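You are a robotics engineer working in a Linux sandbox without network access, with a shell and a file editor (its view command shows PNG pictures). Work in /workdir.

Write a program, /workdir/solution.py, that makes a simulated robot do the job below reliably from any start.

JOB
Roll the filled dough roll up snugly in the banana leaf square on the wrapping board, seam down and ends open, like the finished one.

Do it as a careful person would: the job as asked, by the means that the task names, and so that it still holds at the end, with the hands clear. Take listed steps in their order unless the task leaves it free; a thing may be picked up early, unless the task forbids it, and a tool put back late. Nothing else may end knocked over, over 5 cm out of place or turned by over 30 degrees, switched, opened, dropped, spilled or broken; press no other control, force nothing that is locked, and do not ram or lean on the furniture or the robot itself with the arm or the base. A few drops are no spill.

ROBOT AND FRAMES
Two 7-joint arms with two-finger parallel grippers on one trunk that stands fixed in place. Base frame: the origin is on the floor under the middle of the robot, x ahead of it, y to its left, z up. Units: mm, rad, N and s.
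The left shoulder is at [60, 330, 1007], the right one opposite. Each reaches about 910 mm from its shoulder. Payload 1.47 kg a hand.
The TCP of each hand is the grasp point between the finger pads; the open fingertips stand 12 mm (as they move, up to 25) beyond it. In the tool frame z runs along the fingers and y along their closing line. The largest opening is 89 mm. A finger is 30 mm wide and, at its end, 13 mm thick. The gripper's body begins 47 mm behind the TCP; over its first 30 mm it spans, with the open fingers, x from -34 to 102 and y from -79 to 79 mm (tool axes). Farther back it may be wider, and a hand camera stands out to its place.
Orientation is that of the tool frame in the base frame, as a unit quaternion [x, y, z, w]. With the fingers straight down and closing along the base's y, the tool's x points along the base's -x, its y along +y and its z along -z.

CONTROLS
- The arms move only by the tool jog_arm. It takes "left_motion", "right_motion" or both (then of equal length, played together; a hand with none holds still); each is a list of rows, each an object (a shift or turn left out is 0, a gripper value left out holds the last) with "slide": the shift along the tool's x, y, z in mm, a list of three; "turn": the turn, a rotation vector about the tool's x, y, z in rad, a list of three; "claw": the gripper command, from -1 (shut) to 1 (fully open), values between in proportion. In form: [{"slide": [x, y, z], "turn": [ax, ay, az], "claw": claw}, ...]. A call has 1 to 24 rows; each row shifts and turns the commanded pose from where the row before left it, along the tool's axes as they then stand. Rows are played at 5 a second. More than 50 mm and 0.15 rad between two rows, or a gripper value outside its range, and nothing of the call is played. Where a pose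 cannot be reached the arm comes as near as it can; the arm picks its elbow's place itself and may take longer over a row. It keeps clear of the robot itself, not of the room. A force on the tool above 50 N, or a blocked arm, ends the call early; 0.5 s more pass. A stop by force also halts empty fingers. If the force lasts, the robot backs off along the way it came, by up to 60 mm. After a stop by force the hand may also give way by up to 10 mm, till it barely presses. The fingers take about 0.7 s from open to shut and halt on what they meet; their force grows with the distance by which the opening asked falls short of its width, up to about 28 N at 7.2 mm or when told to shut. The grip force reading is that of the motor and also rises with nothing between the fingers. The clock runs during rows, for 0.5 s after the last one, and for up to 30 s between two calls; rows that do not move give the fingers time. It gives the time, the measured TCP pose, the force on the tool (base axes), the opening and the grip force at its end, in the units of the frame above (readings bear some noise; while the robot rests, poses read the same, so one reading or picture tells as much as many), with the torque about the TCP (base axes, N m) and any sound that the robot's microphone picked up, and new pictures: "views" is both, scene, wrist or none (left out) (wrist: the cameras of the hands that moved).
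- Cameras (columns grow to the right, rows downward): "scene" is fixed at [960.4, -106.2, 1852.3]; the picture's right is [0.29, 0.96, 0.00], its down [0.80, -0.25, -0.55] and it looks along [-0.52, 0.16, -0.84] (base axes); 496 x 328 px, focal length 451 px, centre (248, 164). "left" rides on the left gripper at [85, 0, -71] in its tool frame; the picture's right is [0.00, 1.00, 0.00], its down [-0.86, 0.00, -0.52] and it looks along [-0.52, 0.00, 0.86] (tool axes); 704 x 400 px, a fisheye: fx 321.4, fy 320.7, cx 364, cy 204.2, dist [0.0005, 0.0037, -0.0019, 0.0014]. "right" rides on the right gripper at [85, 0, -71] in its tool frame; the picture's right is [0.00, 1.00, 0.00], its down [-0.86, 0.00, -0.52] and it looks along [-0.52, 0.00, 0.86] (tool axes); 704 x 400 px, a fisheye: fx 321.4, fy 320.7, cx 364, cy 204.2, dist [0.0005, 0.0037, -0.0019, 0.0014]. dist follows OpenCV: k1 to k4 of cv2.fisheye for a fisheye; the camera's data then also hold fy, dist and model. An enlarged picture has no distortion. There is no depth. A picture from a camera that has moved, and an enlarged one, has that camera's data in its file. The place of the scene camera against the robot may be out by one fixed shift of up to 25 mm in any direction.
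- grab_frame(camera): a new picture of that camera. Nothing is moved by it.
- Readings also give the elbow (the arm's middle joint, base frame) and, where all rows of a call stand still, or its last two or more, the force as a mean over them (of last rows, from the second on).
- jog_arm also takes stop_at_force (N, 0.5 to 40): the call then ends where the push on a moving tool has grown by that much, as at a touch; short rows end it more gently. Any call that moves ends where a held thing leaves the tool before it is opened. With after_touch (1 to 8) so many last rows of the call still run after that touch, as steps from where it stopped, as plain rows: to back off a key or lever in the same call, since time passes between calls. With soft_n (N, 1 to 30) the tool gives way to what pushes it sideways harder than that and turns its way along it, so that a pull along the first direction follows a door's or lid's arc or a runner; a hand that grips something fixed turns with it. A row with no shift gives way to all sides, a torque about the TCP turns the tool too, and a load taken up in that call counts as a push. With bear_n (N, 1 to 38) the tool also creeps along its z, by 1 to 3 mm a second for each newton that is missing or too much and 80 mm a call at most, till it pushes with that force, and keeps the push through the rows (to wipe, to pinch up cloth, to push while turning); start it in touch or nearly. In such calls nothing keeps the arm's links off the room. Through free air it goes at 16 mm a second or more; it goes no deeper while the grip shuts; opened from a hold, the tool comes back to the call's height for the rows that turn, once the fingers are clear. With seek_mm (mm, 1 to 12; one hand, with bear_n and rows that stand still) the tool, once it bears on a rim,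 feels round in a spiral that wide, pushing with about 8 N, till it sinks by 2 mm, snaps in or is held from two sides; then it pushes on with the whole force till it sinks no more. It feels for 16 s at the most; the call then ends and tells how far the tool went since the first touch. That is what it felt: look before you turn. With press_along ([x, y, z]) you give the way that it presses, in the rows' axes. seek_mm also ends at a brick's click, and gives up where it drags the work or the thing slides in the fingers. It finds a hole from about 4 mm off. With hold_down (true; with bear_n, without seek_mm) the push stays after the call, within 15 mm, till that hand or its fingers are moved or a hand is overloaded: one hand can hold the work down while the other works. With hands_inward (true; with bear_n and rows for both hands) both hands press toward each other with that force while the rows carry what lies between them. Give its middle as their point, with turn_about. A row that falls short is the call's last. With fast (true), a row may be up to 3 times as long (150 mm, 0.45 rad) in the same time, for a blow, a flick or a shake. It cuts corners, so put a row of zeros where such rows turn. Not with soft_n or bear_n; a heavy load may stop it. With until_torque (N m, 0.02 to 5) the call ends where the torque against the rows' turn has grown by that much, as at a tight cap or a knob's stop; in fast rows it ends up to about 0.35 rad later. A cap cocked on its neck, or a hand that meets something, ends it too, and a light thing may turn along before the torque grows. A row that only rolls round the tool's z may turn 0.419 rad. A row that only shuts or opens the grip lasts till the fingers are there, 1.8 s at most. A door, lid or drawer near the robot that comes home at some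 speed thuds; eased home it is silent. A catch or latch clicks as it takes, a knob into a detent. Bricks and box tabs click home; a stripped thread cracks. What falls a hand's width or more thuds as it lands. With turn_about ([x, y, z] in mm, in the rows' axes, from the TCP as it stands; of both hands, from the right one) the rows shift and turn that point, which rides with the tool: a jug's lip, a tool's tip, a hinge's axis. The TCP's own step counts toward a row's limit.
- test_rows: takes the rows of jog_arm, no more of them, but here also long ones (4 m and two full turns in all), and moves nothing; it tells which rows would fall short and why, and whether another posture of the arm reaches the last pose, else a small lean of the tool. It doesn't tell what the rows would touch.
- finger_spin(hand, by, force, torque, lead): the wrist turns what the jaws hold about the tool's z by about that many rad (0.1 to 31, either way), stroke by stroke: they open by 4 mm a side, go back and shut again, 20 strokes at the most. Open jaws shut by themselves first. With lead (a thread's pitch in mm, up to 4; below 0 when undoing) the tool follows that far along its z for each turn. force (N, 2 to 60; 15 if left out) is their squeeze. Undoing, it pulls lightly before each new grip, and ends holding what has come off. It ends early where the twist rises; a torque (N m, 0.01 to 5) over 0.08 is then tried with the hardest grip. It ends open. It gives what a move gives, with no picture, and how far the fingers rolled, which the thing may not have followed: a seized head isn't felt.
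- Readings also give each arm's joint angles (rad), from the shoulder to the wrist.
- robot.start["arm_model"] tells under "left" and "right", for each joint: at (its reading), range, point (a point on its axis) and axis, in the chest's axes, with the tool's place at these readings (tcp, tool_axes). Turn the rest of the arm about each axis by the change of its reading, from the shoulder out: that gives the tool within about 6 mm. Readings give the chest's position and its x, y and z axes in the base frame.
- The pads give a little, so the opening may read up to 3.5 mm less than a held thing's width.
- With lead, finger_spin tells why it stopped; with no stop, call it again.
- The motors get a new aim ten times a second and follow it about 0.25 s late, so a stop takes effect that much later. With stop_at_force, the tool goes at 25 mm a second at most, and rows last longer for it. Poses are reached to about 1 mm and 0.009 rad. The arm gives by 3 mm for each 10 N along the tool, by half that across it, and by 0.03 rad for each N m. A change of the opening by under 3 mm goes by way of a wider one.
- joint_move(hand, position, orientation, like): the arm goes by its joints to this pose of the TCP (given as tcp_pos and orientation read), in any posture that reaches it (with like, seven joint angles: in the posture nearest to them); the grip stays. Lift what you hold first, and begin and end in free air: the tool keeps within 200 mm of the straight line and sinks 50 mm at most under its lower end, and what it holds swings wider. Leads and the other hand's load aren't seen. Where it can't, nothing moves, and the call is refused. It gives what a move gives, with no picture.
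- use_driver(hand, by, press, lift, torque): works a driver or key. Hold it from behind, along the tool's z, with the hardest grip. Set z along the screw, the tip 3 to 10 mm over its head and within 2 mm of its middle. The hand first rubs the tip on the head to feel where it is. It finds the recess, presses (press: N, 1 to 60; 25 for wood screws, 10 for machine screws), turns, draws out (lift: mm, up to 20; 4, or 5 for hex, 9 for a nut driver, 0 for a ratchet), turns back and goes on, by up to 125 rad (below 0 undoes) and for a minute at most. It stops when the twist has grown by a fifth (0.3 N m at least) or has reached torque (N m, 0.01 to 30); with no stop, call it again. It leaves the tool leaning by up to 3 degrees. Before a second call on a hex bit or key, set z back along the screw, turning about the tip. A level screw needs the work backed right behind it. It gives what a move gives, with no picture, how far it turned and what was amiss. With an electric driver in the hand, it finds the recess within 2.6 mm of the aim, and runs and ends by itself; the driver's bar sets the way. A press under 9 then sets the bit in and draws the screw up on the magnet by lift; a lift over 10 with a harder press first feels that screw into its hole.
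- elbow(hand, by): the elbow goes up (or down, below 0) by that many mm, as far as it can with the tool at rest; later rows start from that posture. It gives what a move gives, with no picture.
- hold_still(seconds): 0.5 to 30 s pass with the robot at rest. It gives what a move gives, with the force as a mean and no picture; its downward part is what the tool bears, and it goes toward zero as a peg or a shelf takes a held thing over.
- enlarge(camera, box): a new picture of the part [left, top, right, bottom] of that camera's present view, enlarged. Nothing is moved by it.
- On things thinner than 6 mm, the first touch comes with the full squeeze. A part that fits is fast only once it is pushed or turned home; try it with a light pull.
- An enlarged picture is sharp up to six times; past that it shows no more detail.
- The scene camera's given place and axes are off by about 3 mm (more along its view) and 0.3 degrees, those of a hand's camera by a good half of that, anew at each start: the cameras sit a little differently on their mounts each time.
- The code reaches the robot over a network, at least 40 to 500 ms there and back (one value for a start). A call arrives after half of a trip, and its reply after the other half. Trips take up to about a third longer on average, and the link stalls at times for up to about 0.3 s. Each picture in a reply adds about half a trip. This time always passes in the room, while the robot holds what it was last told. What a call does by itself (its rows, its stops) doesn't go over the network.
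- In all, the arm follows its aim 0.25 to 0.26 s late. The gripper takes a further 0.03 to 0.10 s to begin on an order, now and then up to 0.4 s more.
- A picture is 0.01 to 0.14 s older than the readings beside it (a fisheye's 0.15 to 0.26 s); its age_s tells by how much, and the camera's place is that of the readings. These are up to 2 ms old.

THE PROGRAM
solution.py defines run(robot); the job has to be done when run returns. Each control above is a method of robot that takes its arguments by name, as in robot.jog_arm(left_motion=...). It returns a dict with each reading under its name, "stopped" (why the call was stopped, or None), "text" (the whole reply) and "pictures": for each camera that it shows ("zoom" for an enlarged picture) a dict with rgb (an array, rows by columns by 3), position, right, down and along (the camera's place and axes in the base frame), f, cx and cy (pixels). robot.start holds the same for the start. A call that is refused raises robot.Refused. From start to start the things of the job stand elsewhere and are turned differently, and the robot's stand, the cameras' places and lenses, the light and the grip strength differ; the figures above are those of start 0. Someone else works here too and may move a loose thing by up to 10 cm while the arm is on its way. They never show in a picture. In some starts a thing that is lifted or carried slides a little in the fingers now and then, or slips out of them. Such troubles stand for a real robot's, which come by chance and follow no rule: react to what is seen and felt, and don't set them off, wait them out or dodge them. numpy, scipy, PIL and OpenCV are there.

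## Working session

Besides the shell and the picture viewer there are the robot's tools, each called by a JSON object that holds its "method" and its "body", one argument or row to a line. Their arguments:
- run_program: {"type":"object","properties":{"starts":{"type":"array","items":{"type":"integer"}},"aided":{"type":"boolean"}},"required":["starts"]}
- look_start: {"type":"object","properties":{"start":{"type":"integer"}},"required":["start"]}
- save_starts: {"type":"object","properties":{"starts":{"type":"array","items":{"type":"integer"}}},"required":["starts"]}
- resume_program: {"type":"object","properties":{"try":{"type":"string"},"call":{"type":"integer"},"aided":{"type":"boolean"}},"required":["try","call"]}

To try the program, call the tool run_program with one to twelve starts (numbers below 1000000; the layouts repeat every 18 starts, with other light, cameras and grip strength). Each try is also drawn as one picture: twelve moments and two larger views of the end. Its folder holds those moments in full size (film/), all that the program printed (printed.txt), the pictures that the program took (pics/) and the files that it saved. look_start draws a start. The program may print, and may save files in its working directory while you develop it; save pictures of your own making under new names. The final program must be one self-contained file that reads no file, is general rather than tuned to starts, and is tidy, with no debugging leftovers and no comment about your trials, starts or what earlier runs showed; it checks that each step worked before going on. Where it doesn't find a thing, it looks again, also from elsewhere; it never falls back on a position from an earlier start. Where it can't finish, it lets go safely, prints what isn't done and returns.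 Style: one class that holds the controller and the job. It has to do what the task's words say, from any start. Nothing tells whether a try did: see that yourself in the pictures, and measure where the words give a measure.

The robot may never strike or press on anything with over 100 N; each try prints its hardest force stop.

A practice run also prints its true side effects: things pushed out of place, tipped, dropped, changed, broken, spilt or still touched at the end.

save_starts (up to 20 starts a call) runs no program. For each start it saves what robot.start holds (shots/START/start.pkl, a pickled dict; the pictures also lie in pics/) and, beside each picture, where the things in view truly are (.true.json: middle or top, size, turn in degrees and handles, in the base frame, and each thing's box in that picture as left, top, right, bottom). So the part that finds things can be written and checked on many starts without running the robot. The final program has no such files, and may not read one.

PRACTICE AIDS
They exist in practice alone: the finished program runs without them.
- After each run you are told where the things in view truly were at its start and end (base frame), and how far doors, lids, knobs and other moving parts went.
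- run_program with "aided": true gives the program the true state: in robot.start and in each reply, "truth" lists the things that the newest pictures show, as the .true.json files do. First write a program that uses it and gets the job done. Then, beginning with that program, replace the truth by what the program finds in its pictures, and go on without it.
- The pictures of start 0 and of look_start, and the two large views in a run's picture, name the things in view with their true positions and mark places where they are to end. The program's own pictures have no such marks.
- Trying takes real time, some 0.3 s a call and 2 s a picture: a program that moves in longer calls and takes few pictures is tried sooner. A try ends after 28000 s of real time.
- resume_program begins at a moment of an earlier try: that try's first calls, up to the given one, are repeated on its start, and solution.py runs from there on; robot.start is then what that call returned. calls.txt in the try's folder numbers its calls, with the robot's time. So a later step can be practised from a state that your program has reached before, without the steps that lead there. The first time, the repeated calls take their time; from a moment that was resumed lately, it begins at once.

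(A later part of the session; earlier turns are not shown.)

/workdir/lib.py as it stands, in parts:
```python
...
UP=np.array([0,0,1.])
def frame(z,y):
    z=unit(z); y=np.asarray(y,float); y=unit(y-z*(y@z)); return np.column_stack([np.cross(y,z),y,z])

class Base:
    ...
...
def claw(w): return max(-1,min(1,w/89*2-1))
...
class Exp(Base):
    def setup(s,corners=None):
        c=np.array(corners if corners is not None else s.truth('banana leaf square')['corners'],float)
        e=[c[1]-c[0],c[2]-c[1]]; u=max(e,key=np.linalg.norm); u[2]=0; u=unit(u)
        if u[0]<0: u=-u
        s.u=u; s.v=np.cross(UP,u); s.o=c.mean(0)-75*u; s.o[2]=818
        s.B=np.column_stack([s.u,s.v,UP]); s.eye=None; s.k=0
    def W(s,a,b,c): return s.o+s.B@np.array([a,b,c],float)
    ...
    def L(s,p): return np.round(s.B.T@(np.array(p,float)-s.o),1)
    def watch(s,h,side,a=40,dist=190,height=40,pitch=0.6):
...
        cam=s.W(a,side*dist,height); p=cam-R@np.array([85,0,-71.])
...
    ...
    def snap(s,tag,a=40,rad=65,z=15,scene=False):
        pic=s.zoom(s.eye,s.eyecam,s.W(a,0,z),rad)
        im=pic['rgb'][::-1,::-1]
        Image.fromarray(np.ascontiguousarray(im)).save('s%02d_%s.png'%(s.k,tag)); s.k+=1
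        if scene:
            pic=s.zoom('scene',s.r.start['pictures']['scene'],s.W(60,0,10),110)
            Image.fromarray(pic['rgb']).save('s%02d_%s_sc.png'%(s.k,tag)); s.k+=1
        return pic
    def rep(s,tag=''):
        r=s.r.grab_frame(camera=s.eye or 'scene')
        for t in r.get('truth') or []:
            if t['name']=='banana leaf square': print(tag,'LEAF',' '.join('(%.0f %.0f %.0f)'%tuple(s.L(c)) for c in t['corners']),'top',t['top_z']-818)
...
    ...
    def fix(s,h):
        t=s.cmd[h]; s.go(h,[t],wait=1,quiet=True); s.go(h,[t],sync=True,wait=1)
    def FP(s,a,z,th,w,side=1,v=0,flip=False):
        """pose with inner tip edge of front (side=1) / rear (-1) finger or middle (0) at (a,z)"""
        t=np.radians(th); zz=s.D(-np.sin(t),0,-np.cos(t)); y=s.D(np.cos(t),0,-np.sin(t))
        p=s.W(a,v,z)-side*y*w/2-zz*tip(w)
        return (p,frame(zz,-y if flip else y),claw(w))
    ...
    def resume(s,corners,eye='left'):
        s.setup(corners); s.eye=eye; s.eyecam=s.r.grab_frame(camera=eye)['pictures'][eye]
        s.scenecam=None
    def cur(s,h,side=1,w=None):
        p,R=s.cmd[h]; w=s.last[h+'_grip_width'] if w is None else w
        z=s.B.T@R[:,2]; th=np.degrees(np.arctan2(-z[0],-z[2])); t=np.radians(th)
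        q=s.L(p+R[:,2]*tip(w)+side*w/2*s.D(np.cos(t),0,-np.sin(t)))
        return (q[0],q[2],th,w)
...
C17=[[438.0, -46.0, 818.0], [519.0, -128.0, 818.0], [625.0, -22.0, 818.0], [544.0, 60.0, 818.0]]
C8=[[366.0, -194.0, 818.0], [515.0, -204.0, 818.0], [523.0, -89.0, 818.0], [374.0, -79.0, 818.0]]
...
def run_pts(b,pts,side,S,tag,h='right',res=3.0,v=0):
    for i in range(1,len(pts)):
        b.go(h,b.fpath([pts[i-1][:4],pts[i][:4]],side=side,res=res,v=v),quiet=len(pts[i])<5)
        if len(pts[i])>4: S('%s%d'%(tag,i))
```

View /workdir/m.png

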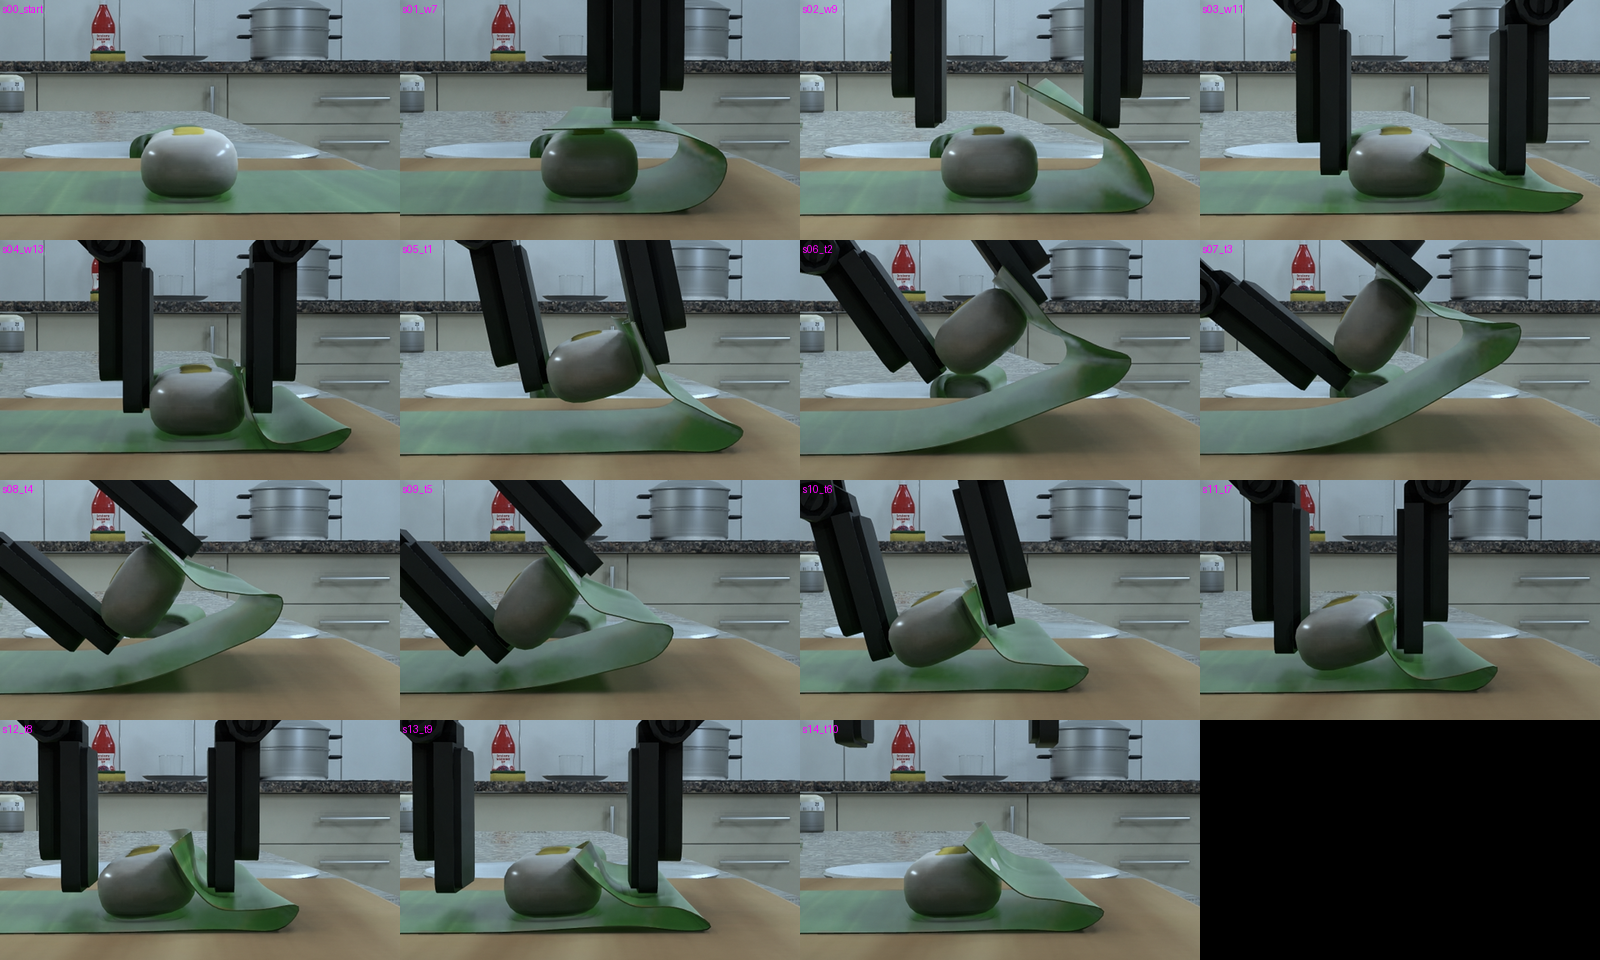

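```bash
cd /workdir && ls && cat lib.py && cat e7.py && cat sm.py
```

```text
all_scene.png
e1.py
e2.py
e3.py
e4.py
e5.py
e6.py
e7.py
kin.py
lib.py
m.png
mont.py
ov.py
pics
runs
shots
sm.py
solution.py
start0
import time
import numpy as np, cv2
from scipy.spatial.transform import Rotation as Rot, Slerp
from PIL import Image

def unit(v):
    v=np.asarray(v,float); return v/np.linalg.norm(v)
UP=np.array([0,0,1.])
def frame(z,y):
    z=unit(z); y=np.asarray(y,float); y=unit(y-z*(y@z)); return np.column_stack([np.cross(y,z),y,z])

class Base:
    def __init__(s,robot):
        s.r=robot; s.last=robot.start; s.cmd={}; s.claw={}
        for h in ('left','right'): s.sync(h)
        s.n=0
    def pose(s,h):
        return np.array(s.last[h+'_tcp_pos'],float),Rot.from_quat(s.last[h+'_orientation']).as_matrix()
    def sync(s,h): s.cmd[h]=s.pose(h)
    def rows(s,h,path,step=45,turn=0.14):
        p,R=s.cmd[h]; out=[]
        for w in path:
            q,Q=np.array(w[0],float),w[1]; c=w[2] if len(w)>2 else None
            rv=Rot.from_matrix(R.T@Q).as_rotvec()
            n=max(1,int(np.ceil(np.linalg.norm(q-p)/step)),int(np.ceil(np.linalg.norm(rv)/turn)))
            d=(q-p)/n
            for i in range(n):
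                row={'slide':[float(x) for x in R.T@d],'turn':[float(x) for x in rv/n]}
                if c is not None: row['claw']=float(c)
                out.append(row); R=R@Rot.from_rotvec(rv/n).as_matrix()
            p,R=q,Q
        s.cmd[h]=(p,R)
        return out
    def go(s,h,path,step=45,turn=0.14,views=None,sync=False,wait=0,quiet=False,**kw):
        if sync: s.sync(h)
        rows=s.rows(h,path,step,turn)+[{}]*0+[{'slide':[0,0,0]}]*wait
        for i in range(0,len(rows),24):
            k=dict(kw)
            if views and i+24>=len(rows): k['views']=views
            s.last=s.r.jog_arm(**{h+'_motion':rows[i:i+24]},**k)
            for ln in s.last['text'].split('\n'):
                if not ln.startswith(('left','right','chest','clock','stopped')) or 'short' in ln: print('NOTE',ln[:200])
            if s.last['stopped']:
                print('STOP',s.last['stopped'][:70]); s.sync(h); break
        if not quiet: s.say(h)
        if np.linalg.norm(s.pose(h)[0]-s.cmd[h][0])>12: raise RuntimeError('off target')
        return s.last
    def say(s,h,tag=''):
        L=s.last
        print(tag,h[0],'t',L['clock'],'err',np.round(s.B.T@(np.array(L[h+'_tcp_pos'])-s.cmd[h][0]),1),'rot',np.round(np.degrees(s.B.T@Rot.from_matrix(s.pose(h)[1]@s.cmd[h][1].T).as_rotvec()),1),'F',np.round(s.B.T@L[h+'_ft_force'],1),'w',L[h+'_grip_width'],'g',L[h+'_gripper_force'],flush=True)
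    def truth(s,name):
        for src in (s.last,s.r.start):
            for t in src.get('truth') or []:
                if t['name']==name: return t
    def proj(s,cam,P):
        d=np.atleast_2d(np.array(P,float))-np.array(cam['position'])
        x,y,z=d@np.array(cam['right']),d@np.array(cam['down']),d@np.array(cam['along'])
        if cam.get('model')=='fisheye':
            r=np.hypot(x,y)+1e-9; t=np.arctan2(r,z); k=cam['dist']
            td=t*(1+k[0]*t**2+k[1]*t**4+k[2]*t**6+k[3]*t**8)
            return np.stack([cam['cx']+cam['f']*td*x/r,cam['cy']+cam['fy']*td*y/r],-1)
        return np.stack([cam['cx']+cam['f']*x/z,cam['cy']+cam['f']*y/z],-1)
    def zoom(s,camname,cam,P,rad):
        uv=s.proj(cam,P)[0]; r=rad*cam['f']/np.linalg.norm(np.array(P)-cam['position'])
        H,W=cam['rgb'].shape[:2]
        box=[int(max(0,uv[0]-r)),int(max(0,uv[1]-r*.7)),int(min(W,uv[0]+r)),int(min(H,uv[1]+r*.7))]
        return s.r.enlarge(camera=camname,box=box)['pictures']['zoom']
def claw(w): return max(-1,min(1,w/89*2-1))
def tip(w): return 12+np.sqrt(55**2-(w/2-9.035)**2)-42.04+1.0
class Exp(Base):
    def setup(s,corners=None):
        c=np.array(corners if corners is not None else s.truth('banana leaf square')['corners'],float)
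        e=[c[1]-c[0],c[2]-c[1]]; u=max(e,key=np.linalg.norm); u[2]=0; u=unit(u)
        if u[0]<0: u=-u
        s.u=u; s.v=np.cross(UP,u); s.o=c.mean(0)-75*u; s.o[2]=818
        s.B=np.column_stack([s.u,s.v,UP]); s.eye=None; s.k=0
    def W(s,a,b,c): return s.o+s.B@np.array([a,b,c],float)
    def D(s,a,b,c): return s.B@np.array([a,b,c],float)
    def L(s,p): return np.round(s.B.T@(np.array(p,float)-s.o),1)
    def watch(s,h,side,a=40,dist=190,height=40,pitch=0.6):
        z=s.D(0,-side*np.cos(pitch),-np.sin(pitch)); y=s.D(side,0,0); R=frame(z,y)
        cam=s.W(a,side*dist,height); p=cam-R@np.array([85,0,-71.])
        s.jm(h,p+[0,0,110],R); s.go(h,[(p,R)],step=25,views='wrist',wait=2); s.eye=h; s.eyecam=s.last['pictures'][h]; s.side=side
    def jm(s,h,p,R,like=None):
        k={} if like is None else {'like':list(map(float,like))}
        s.last=s.r.joint_move(hand=h,position=[float(x) for x in p],orientation=[float(x) for x in Rot.from_matrix(R).as_quat()],**k); s.cmd[h]=(np.array(p,float),R); s.say(h,'JM'); print(s.last[h+'_joint angles'])
    def snap(s,tag,a=40,rad=65,z=15,scene=False):
        pic=s.zoom(s.eye,s.eyecam,s.W(a,0,z),rad)
        im=pic['rgb'][::-1,::-1]
        Image.fromarray(np.ascontiguousarray(im)).save('s%02d_%s.png'%(s.k,tag)); s.k+=1
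        if scene:
            pic=s.zoom('scene',s.r.start['pictures']['scene'],s.W(60,0,10),110)
            Image.fromarray(pic['rgb']).save('s%02d_%s_sc.png'%(s.k,tag)); s.k+=1
        return pic
    def rep(s,tag=''):
        r=s.r.grab_frame(camera=s.eye or 'scene')
        for t in r.get('truth') or []:
            if t['name']=='banana leaf square': print(tag,'LEAF',' '.join('(%.0f %.0f %.0f)'%tuple(s.L(c)) for c in t['corners']),'top',t['top_z']-818)
            if t['name']=='filled dough roll': print(tag,'ROLL',s.L(t['centre']),t['size'],'yaw',t['yaw'],'tilt',t['tilt'],np.array(t['foot_top_z'])-818); s.roll=s.L(t['centre'])
    def test(s,h,path):
        s.sync(h); rows=s.rows(h,path,1000,3); s.sync(h)
        r=s.r.test_rows(**{h+'_motion':rows}); print('TEST',{k:v for k,v in r.items() if k not in('pictures','truth')}); return r

    def fix(s,h):
        t=s.cmd[h]; s.go(h,[t],wait=1,quiet=True); s.go(h,[t],sync=True,wait=1)
    def FP(s,a,z,th,w,side=1,v=0,flip=False):
        """pose with inner tip edge of front (side=1) / rear (-1) finger or middle (0) at (a,z)"""
        t=np.radians(th); zz=s.D(-np.sin(t),0,-np.cos(t)); y=s.D(np.cos(t),0,-np.sin(t))
        p=s.W(a,v,z)-side*y*w/2-zz*tip(w)
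        return (p,frame(zz,-y if flip else y),claw(w))
    def fpath(s,pts,side=1,res=3.0,v=0):
        """interpolate (a,z,th,w) finely"""
        out=[]; pts=[np.array(p,float) for p in pts]
        for p,q in zip(pts,pts[1:]):
            d=q-p; n=max(1,int(np.ceil(max(np.hypot(d[0],d[1])/res,abs(d[2])/(1.5*res),abs(d[3])/(2*res)))))
            out+=[s.FP(*(p+d*(i+1)/n),side=side,v=v) for i in range(n)]
        return out
    def resume(s,corners,eye='left'):
        s.setup(corners); s.eye=eye; s.eyecam=s.r.grab_frame(camera=eye)['pictures'][eye]
        s.scenecam=None
    def cur(s,h,side=1,w=None):
        p,R=s.cmd[h]; w=s.last[h+'_grip_width'] if w is None else w
        z=s.B.T@R[:,2]; th=np.degrees(np.arctan2(-z[0],-z[2])); t=np.radians(th)
        q=s.L(p+R[:,2]*tip(w)+side*w/2*s.D(np.cos(t),0,-np.sin(t)))
        return (q[0],q[2],th,w)
def rot(p,deg):
    t=np.radians(deg); return np.array([p[0]*np.cos(t)+p[1]*np.sin(t),-p[0]*np.sin(t)+p[1]*np.cos(t)])
C17=[[438.0, -46.0, 818.0], [519.0, -128.0, 818.0], [625.0, -22.0, 818.0], [544.0, 60.0, 818.0]]
C8=[[366.0, -194.0, 818.0], [515.0, -204.0, 818.0], [523.0, -89.0, 818.0], [374.0, -79.0, 818.0]]
def drag(b,by,at=90):
    h='right'; Q=frame(-UP,b.u)
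    b.go(h,[b.FP(at,60,0,40,0),b.FP(at,8,0,40,0)],step=30,quiet=True); b.fix(h)
    b.go(h,[b.FP(at,-5,0,40,0)],step=1,stop_at_force=2,quiet=True); z=b.cur(h,0)[1]; print('touch',z)
    b.go(h,[b.FP(at+by,z-.3,0,40,0)],step=4,wait=1)
    b.go(h,[b.FP(at+by,40,0,40,0)],step=10,quiet=True)
def fetch(b,at):
    h='right'; t=b.truth('filled dough roll'); roll=np.array(t['centre']); a=np.radians(t['yaw']); ax=np.array([np.cos(a),np.sin(a),0])
    y=np.cross(UP,ax); y*=np.sign(y@[.5,1,0]); R=frame(-UP,y)
    b.go(h,[(b.cmd[h][0]+[0,0,60],b.cmd[h][1]),(roll+[0,0,110],R,claw(40))],quiet=True); g=roll+[0,0,tip(26)-3]
    b.go(h,[(g+[0,0,18],R)],step=20,quiet=True); b.fix(h); b.go(h,[(g,R)],step=5,quiet=True)
    b.go(h,[(g,R,claw(30)),(g,R,claw(23))],wait=2)
    b.go(h,[(g+[0,0,90],R)],step=20,quiet=True)
    b.go(h,[b.FP(at,90,0,23,0),b.FP(at,20,0,23,0)],step=30,quiet=True); b.fix(h)
    b.go(h,[b.FP(at,6,0,23,0)],step=3,wait=1,quiet=True); b.go(h,[b.FP(at,6,0,36,0)],wait=2,quiet=True)
    b.go(h,[b.FP(at,60,0,36,0)],step=15,quiet=True)
def run_pts(b,pts,side,S,tag,h='right',res=3.0,v=0):
    for i in range(1,len(pts)):
        b.go(h,b.fpath([pts[i-1][:4],pts[i][:4]],side=side,res=res,v=v),quiet=len(pts[i])<5)
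        if len(pts[i])>4: S('%s%d'%(tag,i))
def run(robot):
    b=Exp(robot); b.setup(C8); h='right'
    S=lambda t:b.snap(t,a=45,rad=55)
    b.watch('left',1,a=45,dist=290,height=30); b.rep(); S('start')
    b.go(h,[b.FP(-52,40,-35,0),b.FP(-49,-2,-35,0)],step=25); b.fix(h)
    c=46
    pts=[(-49,-2,-35,0),(-47,-10,-35,0),(-37,-10,-35,0),(-32,2,-35,0),(-23,17,-30,0),(-8,27,-20,0),(c-25,27,-10,0),(c-9,21,0,0,1),(c+7,19.5,0,10),(c+15.5,19,0,40,1),(c+15.5,12,0,40),(c+15,6,0,40,1),(c+14,6,0,28),(c+12,6,0,23,1)]
    run_pts(b,pts,1,S,'w'); b.rep()
    w=23
    pts=[b.cur(h,0,w),(c+1,16,12,w,1),(c+3,26,35,w,1),(c+4,28,55,w,1),(c+10,19,50,w,1),(c+14,13,35,w,1),(c+14,8,15,w,1),(c+13,5.5,0,w,1),(c+13,5.5,0,32,1),(c+13,5.5,0,45,1),(c+13,45,0,45,1)]
    run_pts(b,pts,0,S,'t'); b.rep()
import sys,glob,os
from PIL import Image,ImageDraw
# strip montage of the snaps of the newest (or named) run
run=sys.argv[1] if len(sys.argv)>1 and sys.argv[1]!='-' else sorted(glob.glob('/workdir/runs/*'))[-1]
pat=sys.argv[2] if len(sys.argv)>2 else 's[0-9]*.png'
cols=int(sys.argv[3]) if len(sys.argv)>3 else 4
w=int(sys.argv[4]) if len(sys.argv)>4 else 400
if os.path.exists("/workdir/m.png"): os.remove("/workdir/m.png")
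fs=sorted(glob.glob(run+'/'+pat)); ims=[]
for f in fs:
    i=Image.open(f).convert('RGB')
    if abs(i.width-i.height)<3: i=i.crop((0,int(i.height*.15),i.width,int(i.height*.75)))
    i=i.resize((w,int(i.height*w/i.width)),Image.LANCZOS); ImageDraw.Draw(i).text((3,3),os.path.basename(f)[:-4],fill=(255,0,255)); ims.append(i)
h=max(i.height for i in ims); rows=(len(ims)+cols-1)//cols
M=Image.new('RGB',(w*cols,h*rows))
for k,i in enumerate(ims): M.paste(i,((k%cols)*w,(k//cols)*h))
M.save('/workdir/m.png'); print(run,len(ims))
```

View /workdir/start0/pics/000_scene.png

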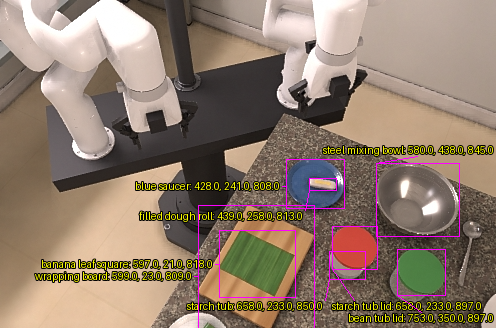

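```bash
cd /workdir && cat > e8.py <<'EOF'
def run(robot):
    b=Exp(robot); b.resume(C17); h='right'
    S=lambda t:b.snap(t,a=40,rad=55)
    S('clamp'); b.rep()
    robot.hold_still(seconds=20)
    a,z,th,w=b.cur(h,0); print(a,z,th,w)
    b.go(h,[b.FP(a,z,0,45,0)],wait=2); S('open')
    b.go(h,[b.FP(a,z,0,85,0)],wait=2); S('open2')
    b.go(h,[b.FP(a,90,0,85,0)],step=20,wait=2); S('up'); b.rep()
    # friction: dough on leaf / leaf on board
    c=b.roll[0]
    b.go(h,[b.FP(c+8,90,0,0,0),b.FP(c+8,50,0,0,0),b.FP(c,24,0,0,0)],step=20,wait=2); 
    f0=np.array(robot.hold_still(seconds=1)['right_ft_force'])
    b.go(h,[b.FP(c,10,0,0,0)],step=1,stop_at_force=2); z=b.cur(h,0,0)[1]; print('touch',z); S('touch'); b.rep()
    b.go(h,[b.FP(c,z-3,0,0,0)],step=1,wait=2); print(b.B.T@(np.array(b.last['right_ft_force'])-f0))
    for k in range(1,6):
        b.go(h,[b.FP(c+3*k,z-3,0,0,0)],step=1,quiet=True); print(k,np.round(b.B.T@(np.array(b.last['right_ft_force'])-f0),2))
    S('drag'); b.rep()
    b.go(h,[b.FP(c+15,50,0,0,0)],step=10)
    b.go(h,[b.FP(90,50,0,0,0),b.FP(90,8,0,0,0)],step=20,wait=2)
    b.go(h,[b.FP(90,-5,0,0,0)],step=1,stop_at_force=2); z=b.cur(h,0,0)[1]; print('touch',z)
    b.go(h,[b.FP(90,z-3,0,0,0)],step=1,wait=2); print(b.B.T@(np.array(b.last['right_ft_force'])-f0))
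    for k in range(1,6):
        b.go(h,[b.FP(90+3*k,z-3,0,0,0)],step=1,quiet=True); print(k,np.round(b.B.T@(np.array(b.last['right_ft_force'])-f0),2))
    S('drag2'); b.rep()
    b.go(h,[b.FP(105,50,0,0,0)],step=10)
    b.go(h,[b.FP(160,50,0,0,0),b.FP(160,8,0,0,0)],step=20,wait=2)
    b.go(h,[b.FP(160,-5,0,0,0)],step=1,stop_at_force=2); z=b.cur(h,0,0)[1]; print('touch',z)
    b.go(h,[b.FP(160,z-3,0,0,0)],step=1,wait=2); print(b.B.T@(np.array(b.last['right_ft_force'])-f0))
    for k in range(1,5):
        b.go(h,[b.FP(160-3*k,z-3,0,0,0)],step=1,quiet=True); print(k,np.round(b.B.T@(np.array(b.last['right_ft_force'])-f0),2))
    b.go(h,[b.FP(150,50,0,0,0)],step=10)
EOF
cat lib.py e8.py > solution.py; ls runs
```

```text
002_start8
003_start8
004_start17
005_start17
006_start17
007_start17
008_start17
009_start17
010_start17
011_start8
012_start8
```

{"method": "resume_program", "body": {
  "try": "007_start17",
  "call": 55,
  "aided": true
}}

```text
start 17: the program ran to its end; ended at 143 s after 44 calls; force stops 0; side effects: none; picture: runs/013_start17/film.png
truly, at the start (base frame, mm): banana leaf square middle [532.0, -34.0, 818.0]; filled dough roll middle [369.0, 200.0, 813.0], turned -43.0 degrees; wrapping board middle [534.0, -32.0, 809.0], turned -45.0 degrees; blue saucer middle [369.0, 200.0, 808.0], turned 137.0 degrees; finished leaf roll middle [710.0, -202.0, 815.0], turned -53.0 degrees; white saucer middle [711.0, -202.0, 808.0], turned 135.0 degrees; starch tub lid middle [622.0, 198.0, 897.0], turned 135.0 degrees; starch tub middle [622.0, 198.0, 850.0], turned 135.0 degrees; steel mixing bowl middle [544.0, 403.0, 845.0], turned 135.0 degrees
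truly, at the end (base frame, mm): banana leaf square middle [558.0, -77.0, 822.0]; filled dough roll middle [520.0, -45.0, 827.0], turned -46.0 degrees; wrapping board middle [534.0, -32.0, 809.0], turned -45.0 degrees; blue saucer middle [369.0, 200.0, 808.0], turned 137.0 degrees; starch tub lid middle [622.0, 198.0, 897.0], turned 135.0 degrees; starch tub middle [622.0, 198.0, 850.0], turned 135.0 degrees; finished leaf roll middle [710.0, -202.0, 815.0], turned -53.0 degrees; white saucer middle [711.0, -202.0, 808.0], turned 135.0 degrees; bean tub lid middle [718.0, 315.0, 897.0], turned 135.0 degrees; bean tub middle [718.0, 315.0, 850.0], turned 135.0 degrees; steel mixing bowl middle [544.0, 403.0, 845.0], turned 135.0 degrees
0, 26.0, 17.0] yaw -45.0 tilt 5 [-1. 19.]
29.9 4.9 0.062153390692551234 26.8
 r t 91.8 err [ 0.3 -0.7  0.5] rot [-0.1  0.1 -0.1] F [-0.1 -0.2  0.1] w 45.0 g 0.0
 r t 93.4 err [-0.1 -0.4  0.3] rot [-0.1  0.1  0.3] F [-0.1 -0.6  1.1] w 85.0 g 0.0
 r t 95.8 err [ 0.3 -1.1  0.4] rot [-0.1  0.1  0.3] F [-0.4  0.6  0. ] w 85.0 g 0.0
 LEAF (-30 -53 21) (114 -62 0) (121 53 0) (-21 60 25) top 25.0
 ROLL [32.2 -1.1  9. ] [72.0, 26.0, 17.0] yaw -45.0 tilt 5 [-1. 18.]
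 r t 98.4 err [ 0.2 -0.8  0.9] rot [-0.1 -0.   0.3] F [ 0.1  0.9 -0.7] w 0.1 g 20.3
STOP stopped in row 11 (right hand): the force on the tool changed by as mu
 r t 102.8 err [0. 0. 0.] rot [0. 0. 0.] F [0.1 0.1 0.8] w 0.1 g 20.1
touch 15.9
 LEAF (-30 -53 21) (114 -62 0) (121 53 0) (-22 61 24) top 24.0
 ROLL [32.2 -1.1  9. ] [72.0, 26.0, 17.0] yaw -45.0 tilt 7 [-2. 19.]
 r t 105.1 err [ 0.6 -0.5  2.7] rot [-0.  -0.3 -0.1] F [0.1 0.5 5.9] w 0.1 g 21.8
[-0.14142136  0.98994949  5.7       ]
1 [-1.27 -0.    6.5 ]
2 [-1.13  1.56  5.5 ]
3 [-0.64  1.77  6.  ]
4 [-1.56  1.27  5.3 ]
5 [-1.98  0.28  6.  ]
 LEAF (-35 -77 19) (104 -122 0) (139 -12 0) (2 32 24) top 24.0
 ROLL [47.8  0.4  9. ] [72.0, 26.0, 17.0] yaw -44.0 tilt 11 [-2. 20.]
 r t 113.6 err [ 0.2  0.3 -0.2] rot [ 0.  -0.1 -0. ] F [ 0.4 -0.1 -0.4] w 0.1 g 20.4
 r t 115.8 err [-0.1 -0.2 -0.4] rot [ 0.1 -0.1 -0. ] F [ 0.  -0.1 -0.4] w 0.1 g 20.3
STOP stopped in row 10 (right hand): the force on the tool changed by as mu
 r t 118.4 err [0. 0. 0.] rot [0. 0. 0.] F [0.8 1.1 1.4] w 0.1 g 20.4
touch 0.2
 r t 120.2 err [1.4 0.1 2.9] rot [ 0.  -0.1 -0. ] F [-0.8  1.3  4.3] w 0.1 g 20.0
[-1.06066017  1.76776695  4.1       ]
1 [-1.2   1.48  4.5 ]
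2 [-1.63  0.07  5.3 ]
3 [-1.91  0.92  5.5 ]
4 [-2.12  1.41  5.4 ]
5 [-1.98  1.56  5.9 ]
 LEAF (-19 -81 20) (118 -127 0) (154 -17 0) (19 26 24) top 24.0
 ROLL [60.5  0.4  9. ] [72.0, 26.0, 17.0] yaw -44.0 tilt 2 [ 0. 18.]
 r t 129.4 err [ 0.1 -1.   0.4] rot [ 0.1 -0.1 -0. ] F [0.6 1.  0.3] w 0.1 g 20.2
 r t 131.5 err [ 1.2  0.4 -0.4] rot [ 0.1  0.  -0. ] F [-0.1  0.   0.6] w 0.1 g 19.7
STOP stopped in row 12 (right hand): the force on the tool changed by as mu
 r t 134.4 err [0. 0. 0.] rot [0. 0. 0.] F [ 0.2 -0.5 -0.1] w 0.1 g 20.5
touch -1.1
 r t 136.2 err [ 0.4 -0.3  2.9] rot [ 0.  -0.1 -0. ] F [-1.7  0.4  5.3] w 0.1 g 21.6
[-1.90918831  0.91923882  5.1       ]
1 [ 0.78 -0.35  3.3 ]
2 [1.41 0.42 2.1 ]
3 [1.7  0.42 3.8 ]
4 [1.84 0.42 2.9 ]
 r t 143.2 err [-0.4  0.1  0.3] rot [ 0.  -0.1 -0. ] F [-0.3  0.1  0.2] w 0.1 g 20.0
```

```bash
cd /workdir && python sm.py - 's[0-9]*.png' 3 520
```

```text
/workdir/runs/013_start17 7
```

View /workdir/m.png

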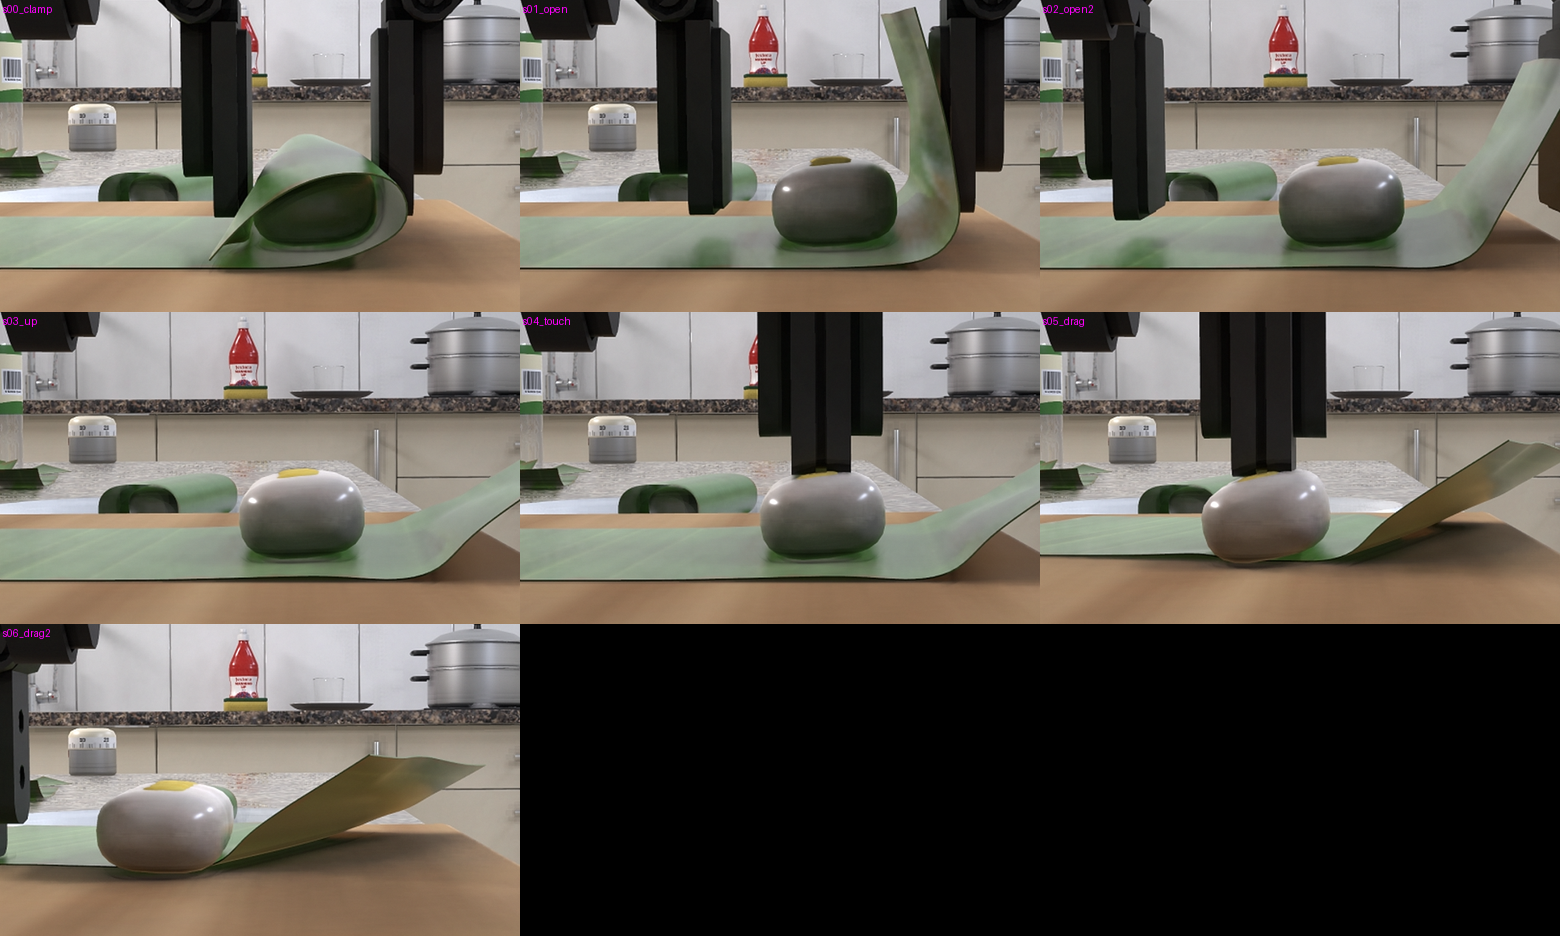

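```bash
cd /workdir && python - <<'EOF'
import pickle,json,glob,numpy as np
for s in (8,17,0):
    f=glob.glob(f'shots/{s}/pics/*scene*.true.json')+glob.glob(f'shots/{s}/*scene*.true.json')
    d=json.load(open(f[0]))
    d=d if isinstance(d,list) else d.get('things',d)
    for t in d:
        if t['name'] in('wrapping board','banana leaf square','filled dough roll'): print(s,t)
EOF
cat >> lib.py <<'EOF'
def dragv(b,by,at=70,sg=1):
    h='right'; Q=frame(-UP,sg*b.v); P=lambda a,z:(b.W(a,0,z+tip(60)),Q,claw(60))
    b.go(h,[P(at,60),P(at,8)],step=30,quiet=True); b.fix(h)
    b.go(h,[P(at,-5)],step=1,stop_at_force=2,quiet=True); z=b.L(b.cmd[h][0])[2]-tip(60); print('touch',z)
    b.go(h,[P(at+by,z-.3)],step=4,wait=1)
    b.go(h,[P(at+by,40)],step=10,quiet=True)
def leaf(b):
    r=b.r.grab_frame(camera=b.eye or 'scene')
    for t in r.get('truth') or []:
        if t['name']=='banana leaf square': return np.array([b.L(c) for c in t['corners']])
EOF
cat > e9.py <<'EOF'
def run(robot):
    b=Exp(robot); b.setup(C8); h='right'
    dragv(b,-30)
    b.watch('left',1,a=10,dist=290,height=30); b.rep()
    S=lambda t:b.snap(t,a=0,rad=50)
    S('start')
    for v in (35,-35):
        c=leaf(b); n=c[np.argsort(c[:,0])[:2]]; e=np.interp(v,*n[np.argsort(n[:,1])][:,[1,0]].T); print('edge',e)
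        a=e+12
        b.go(h,[b.FP(a-3,30,-40,30,v=v),b.FP(a,4,-40,30,v=v)],step=25); b.fix(h)
        pts=[(a,4,-40,30),(a,.5,-40,30,1),(a,.5,-40,12,1),(a,.5,-40,0),(a,.5,-40,0,1),(a+1,1.5,-20,0),(a+3,1,0,0,1),(a+3,-.7,0,0,1),(a+3,0,0,16,1),(a+6,30,0,16,1)]
        run_pts(b,pts,1,S if v>0 else (lambda t:0),'h',v=v); b.rep()
    S('end')
EOF
cat lib.py e9.py > solution.py
```

```text
8 {'name': 'banana leaf square', 'centre': [445.0, -141.0, 818.0], 'corners': [[366.0, -194.0, 818.0], [515.0, -204.0, 818.0], [523.0, -89.0, 818.0], [374.0, -79.0, 818.0]], 'top_z': 818.0, 'box': [105, 187, 202, 253]}
8 {'name': 'filled dough roll', 'centre': [481.0, 163.0, 813.0], 'size': [72.0, 26.0, 17.0], 'yaw': -176.0, 'tilt': 3, 'foot_top_z': [804.0, 823.0], 'box': [279, 276, 305, 314]}
8 {'name': 'wrapping board', 'centre': [448.0, -142.0, 809.0], 'size': [260.0, 190.0, 18.0], 'yaw': -94.0, 'tilt': 0, 'foot_top_z': [800.0, 818.0], 'box': [71, 174, 237, 285]}
17 {'name': 'banana leaf square', 'centre': [532.0, -34.0, 818.0], 'corners': [[438.0, -46.0, 818.0], [519.0, -128.0, 818.0], [625.0, -22.0, 818.0], [544.0, 60.0, 818.0]], 'top_z': 818.0, 'box': [104, 256, 220, 328]}
17 {'name': 'filled dough roll', 'centre': [369.0, 200.0, 813.0], 'size': [72.0, 26.0, 17.0], 'yaw': -43.0, 'tilt': 3, 'foot_top_z': [804.0, 823.0], 'box': [312, 240, 349, 266]}
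17 {'name': 'wrapping board', 'centre': [534.0, -32.0, 809.0], 'size': [260.0, 190.0, 18.0], 'yaw': -45.0, 'tilt': 0, 'foot_top_z': [800.0, 818.0], 'box': [53, 236, 271, 328]}
0 {'name': 'banana leaf square', 'centre': [597.0, 21.0, 818.0], 'corners': [[503.0, 8.0, 818.0], [585.0, -73.0, 818.0], [690.0, 34.0, 818.0], [609.0, 115.0, 818.0]], 'top_z': 818.0, 'box': [219, 230, 295, 297]}
0 {'name': 'filled dough roll', 'centre': [439.0, 258.0, 813.0], 'size': [72.0, 26.0, 17.0], 'yaw': -118.0, 'tilt': 3, 'foot_top_z': [804.0, 823.0], 'box': [309, 178, 336, 190]}
0 {'name': 'wrapping board', 'centre': [599.0, 23.0, 809.0], 'size': [260.0, 190.0, 18.0], 'yaw': -45.0, 'tilt': 0, 'foot_top_z': [800.0, 818.0], 'box': [198, 205, 314, 328]}
```

{"method": "run_program", "body": {
  "starts": [8],
  "aided": true
}}

```text
start 8: the program ran to its end; ended at 76 s after 46 calls; force stops 3, the hardest at 50 N; side effects: none; picture: runs/014_start8/film.png
truly, at the start (base frame, mm): banana leaf square middle [445.0, -141.0, 818.0]; filled dough roll middle [481.0, 163.0, 813.0], turned -176.0 degrees; wrapping board middle [448.0, -142.0, 809.0], turned -94.0 degrees; blue saucer middle [494.0, 120.0, 808.0], turned 111.0 degrees; finished leaf roll middle [410.0, -395.0, 815.0], turned -98.0 degrees; white saucer middle [410.0, -395.0, 808.0], turned 90.0 degrees; starch tub lid middle [630.0, -50.0, 897.0], turned 90.0 degrees; starch tub middle [630.0, -50.0, 850.0], turned 90.0 degrees
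truly, at the end (base frame, mm): banana leaf square middle [414.0, -142.0, 822.0]; filled dough roll middle [481.0, 163.0, 813.0], turned -176.0 degrees; wrapping board middle [463.0, -142.0, 809.0], turned -94.0 degrees; blue saucer middle [494.0, 120.0, 808.0], turned 111.0 degrees; finished leaf roll middle [410.0, -395.0, 815.0], turned -98.0 degrees; white saucer middle [410.0, -395.0, 808.0], turned 90.0 degrees; starch tub lid middle [630.0, -50.0, 897.0], turned 90.0 degrees; starch tub middle [630.0, -50.0, 850.0], turned 90.0 degrees; steel mixing bowl middle [720.0, 150.0, 845.0], turned 90.0 degrees; bean tub lid middle [780.0, -35.0, 897.0], turned 90.0 degrees; bean tub middle [780.0, -35.0, 850.0], turned 90.0 degrees
-1.7] rot [-0.  -0.2 -0.1] F [ 0.3 -0.2  0.6] w 88.8 g 0.0
 LEAF (-11 -61 0) (139 -55 0) (135 60 0) (-14 54 0) top 0.0
 ROLL [ 91.  306.3  -5. ] [72.0, 26.0, 17.0] yaw -176.0 tilt 3 [-14.   5.]
edge -13.701565217391305
 r t 26.6 err [ 0.4 -1.7  2.5] rot [-0.1  0.4  0. ] F [-1.2 -1.2  3.3] w 29.6 g 0.1
 r t 29.1 err [-1.   0.3  0.4] rot [0.1 0.  0.1] F [-2.9 -1.4  3.7] w 29.8 g 0.0
 r t 30.4 err [-0.6  1.6  0.4] rot [0.1 0.  0.1] F [-1.6  0.3  3.2] w 30.3 g 0.1
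 r t 33.1 err [-1.   1.4 -0.6] rot [ 0.2 -0.2  0. ] F [-2.3  0.   0. ] w 12.3 g 0.8
 r t 37.2 err [0.5 1.  1. ] rot [-0.1 -0.4 -0.2] F [-0.2 -0.6  1.4] w 0.8 g 25.4
 r t 42.0 err [0.1 1.2 2.6] rot [-0.1 -0.4  0. ] F [2.5 0.8 0.7] w 1.1 g 19.7
 r t 44.2 err [-0.2  1.4  1.7] rot [-0.1 -0.4  0. ] F [-0.9  0.9  1.2] w 1.1 g 29.2
 r t 46.7 err [-0.5  1.2  1. ] rot [-0.1 -0.4 -0. ] F [-0.6  0.6  0. ] w 15.9 g 0.1
 r t 50.8 err [-0.9  0.5  1.1] rot [-0.1 -0.4 -0. ] F [0.1 0.4 0.8] w 15.9 g 0.1
 LEAF (-15 -58 22) (128 -57 0) (127 58 1) (-4 56 15) top 22.0
 ROLL [ 91.  306.3  -5. ] [72.0, 26.0, 17.0] yaw -176.0 tilt 3 [-14.   5.]
edge -12.736435469710273
 r t 55.8 err [1.  0.5 2.3] rot [ 0.1 -0.4 -0.1] F [-2.4  0.5  5.6] w 29.5 g 0.0
 r t 58.4 err [-0.7  0.8 -0.1] rot [-0.  -0.2  0.1] F [-2.9  0.6  4.9] w 30.3 g 0.0
 r t 59.7 err [-1.   0.3  0.8] rot [-0.  -0.2  0.1] F [-3.3  0.9  3.9] w 30.1 g 0.1
 r t 61.2 err [-0.4  0.9 -1. ] rot [-0.2 -0.2  0.1] F [ 0.3 -0.3  1.2] w 12.1 g 0.6
NOTE stops so far: 1, the hardest at 50 N
STOP stopped in row 2 (right hand): the force on the tool passed its limit 
NOTE stops so far: 2, the hardest at 50 N
STOP stopped in row 1 (right hand): the force on the tool passed its limit 
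 r t 64.9 err [0. 0. 0.] rot [0. 0. 0.] F [0.8 0.7 0.4] w 2.1 g 24.4
NOTE stops so far: 2, the hardest at 50 N
NOTE stops so far: 2, the hardest at 50 N
 r t 68.8 err [1.1 0.5 0.2] rot [-0.2 -0.   0. ] F [-2.1 -2.5  0.1] w 0.8 g 16.4
NOTE stops so far: 3, the hardest at 50 N
STOP stopped in row 1 (right hand): the force on the tool passed its limit 
 r t 70.0 err [0. 0. 0.] rot [0. 0. 0.] F [-1.   0.   1.3] w 2.1 g 28.4
NOTE stops so far: 3, the hardest at 50 N
 r t 71.5 err [ 0.3 -0.5  0.2] rot [ 0.  -0.3  0. ] F [ 1.1 -0.3  3.2] w 15.9 g 0.0
NOTE stops so far: 3, the hardest at 50 N
 r t 74.6 err [-1.1 -0.2 -1. ] rot [-0.1 -0.2  0.1] F [ 0.2 -0.3  0.4] w 15.9 g 0.0
 LEAF (-4 -60 8) (118 -60 0) (115 55 4) (-10 54 16) top 32.0
 ROLL [ 91.  306.3  -5. ] [72.0, 26.0, 17.0] yaw -176.0 tilt 3 [-14.   5.]
```

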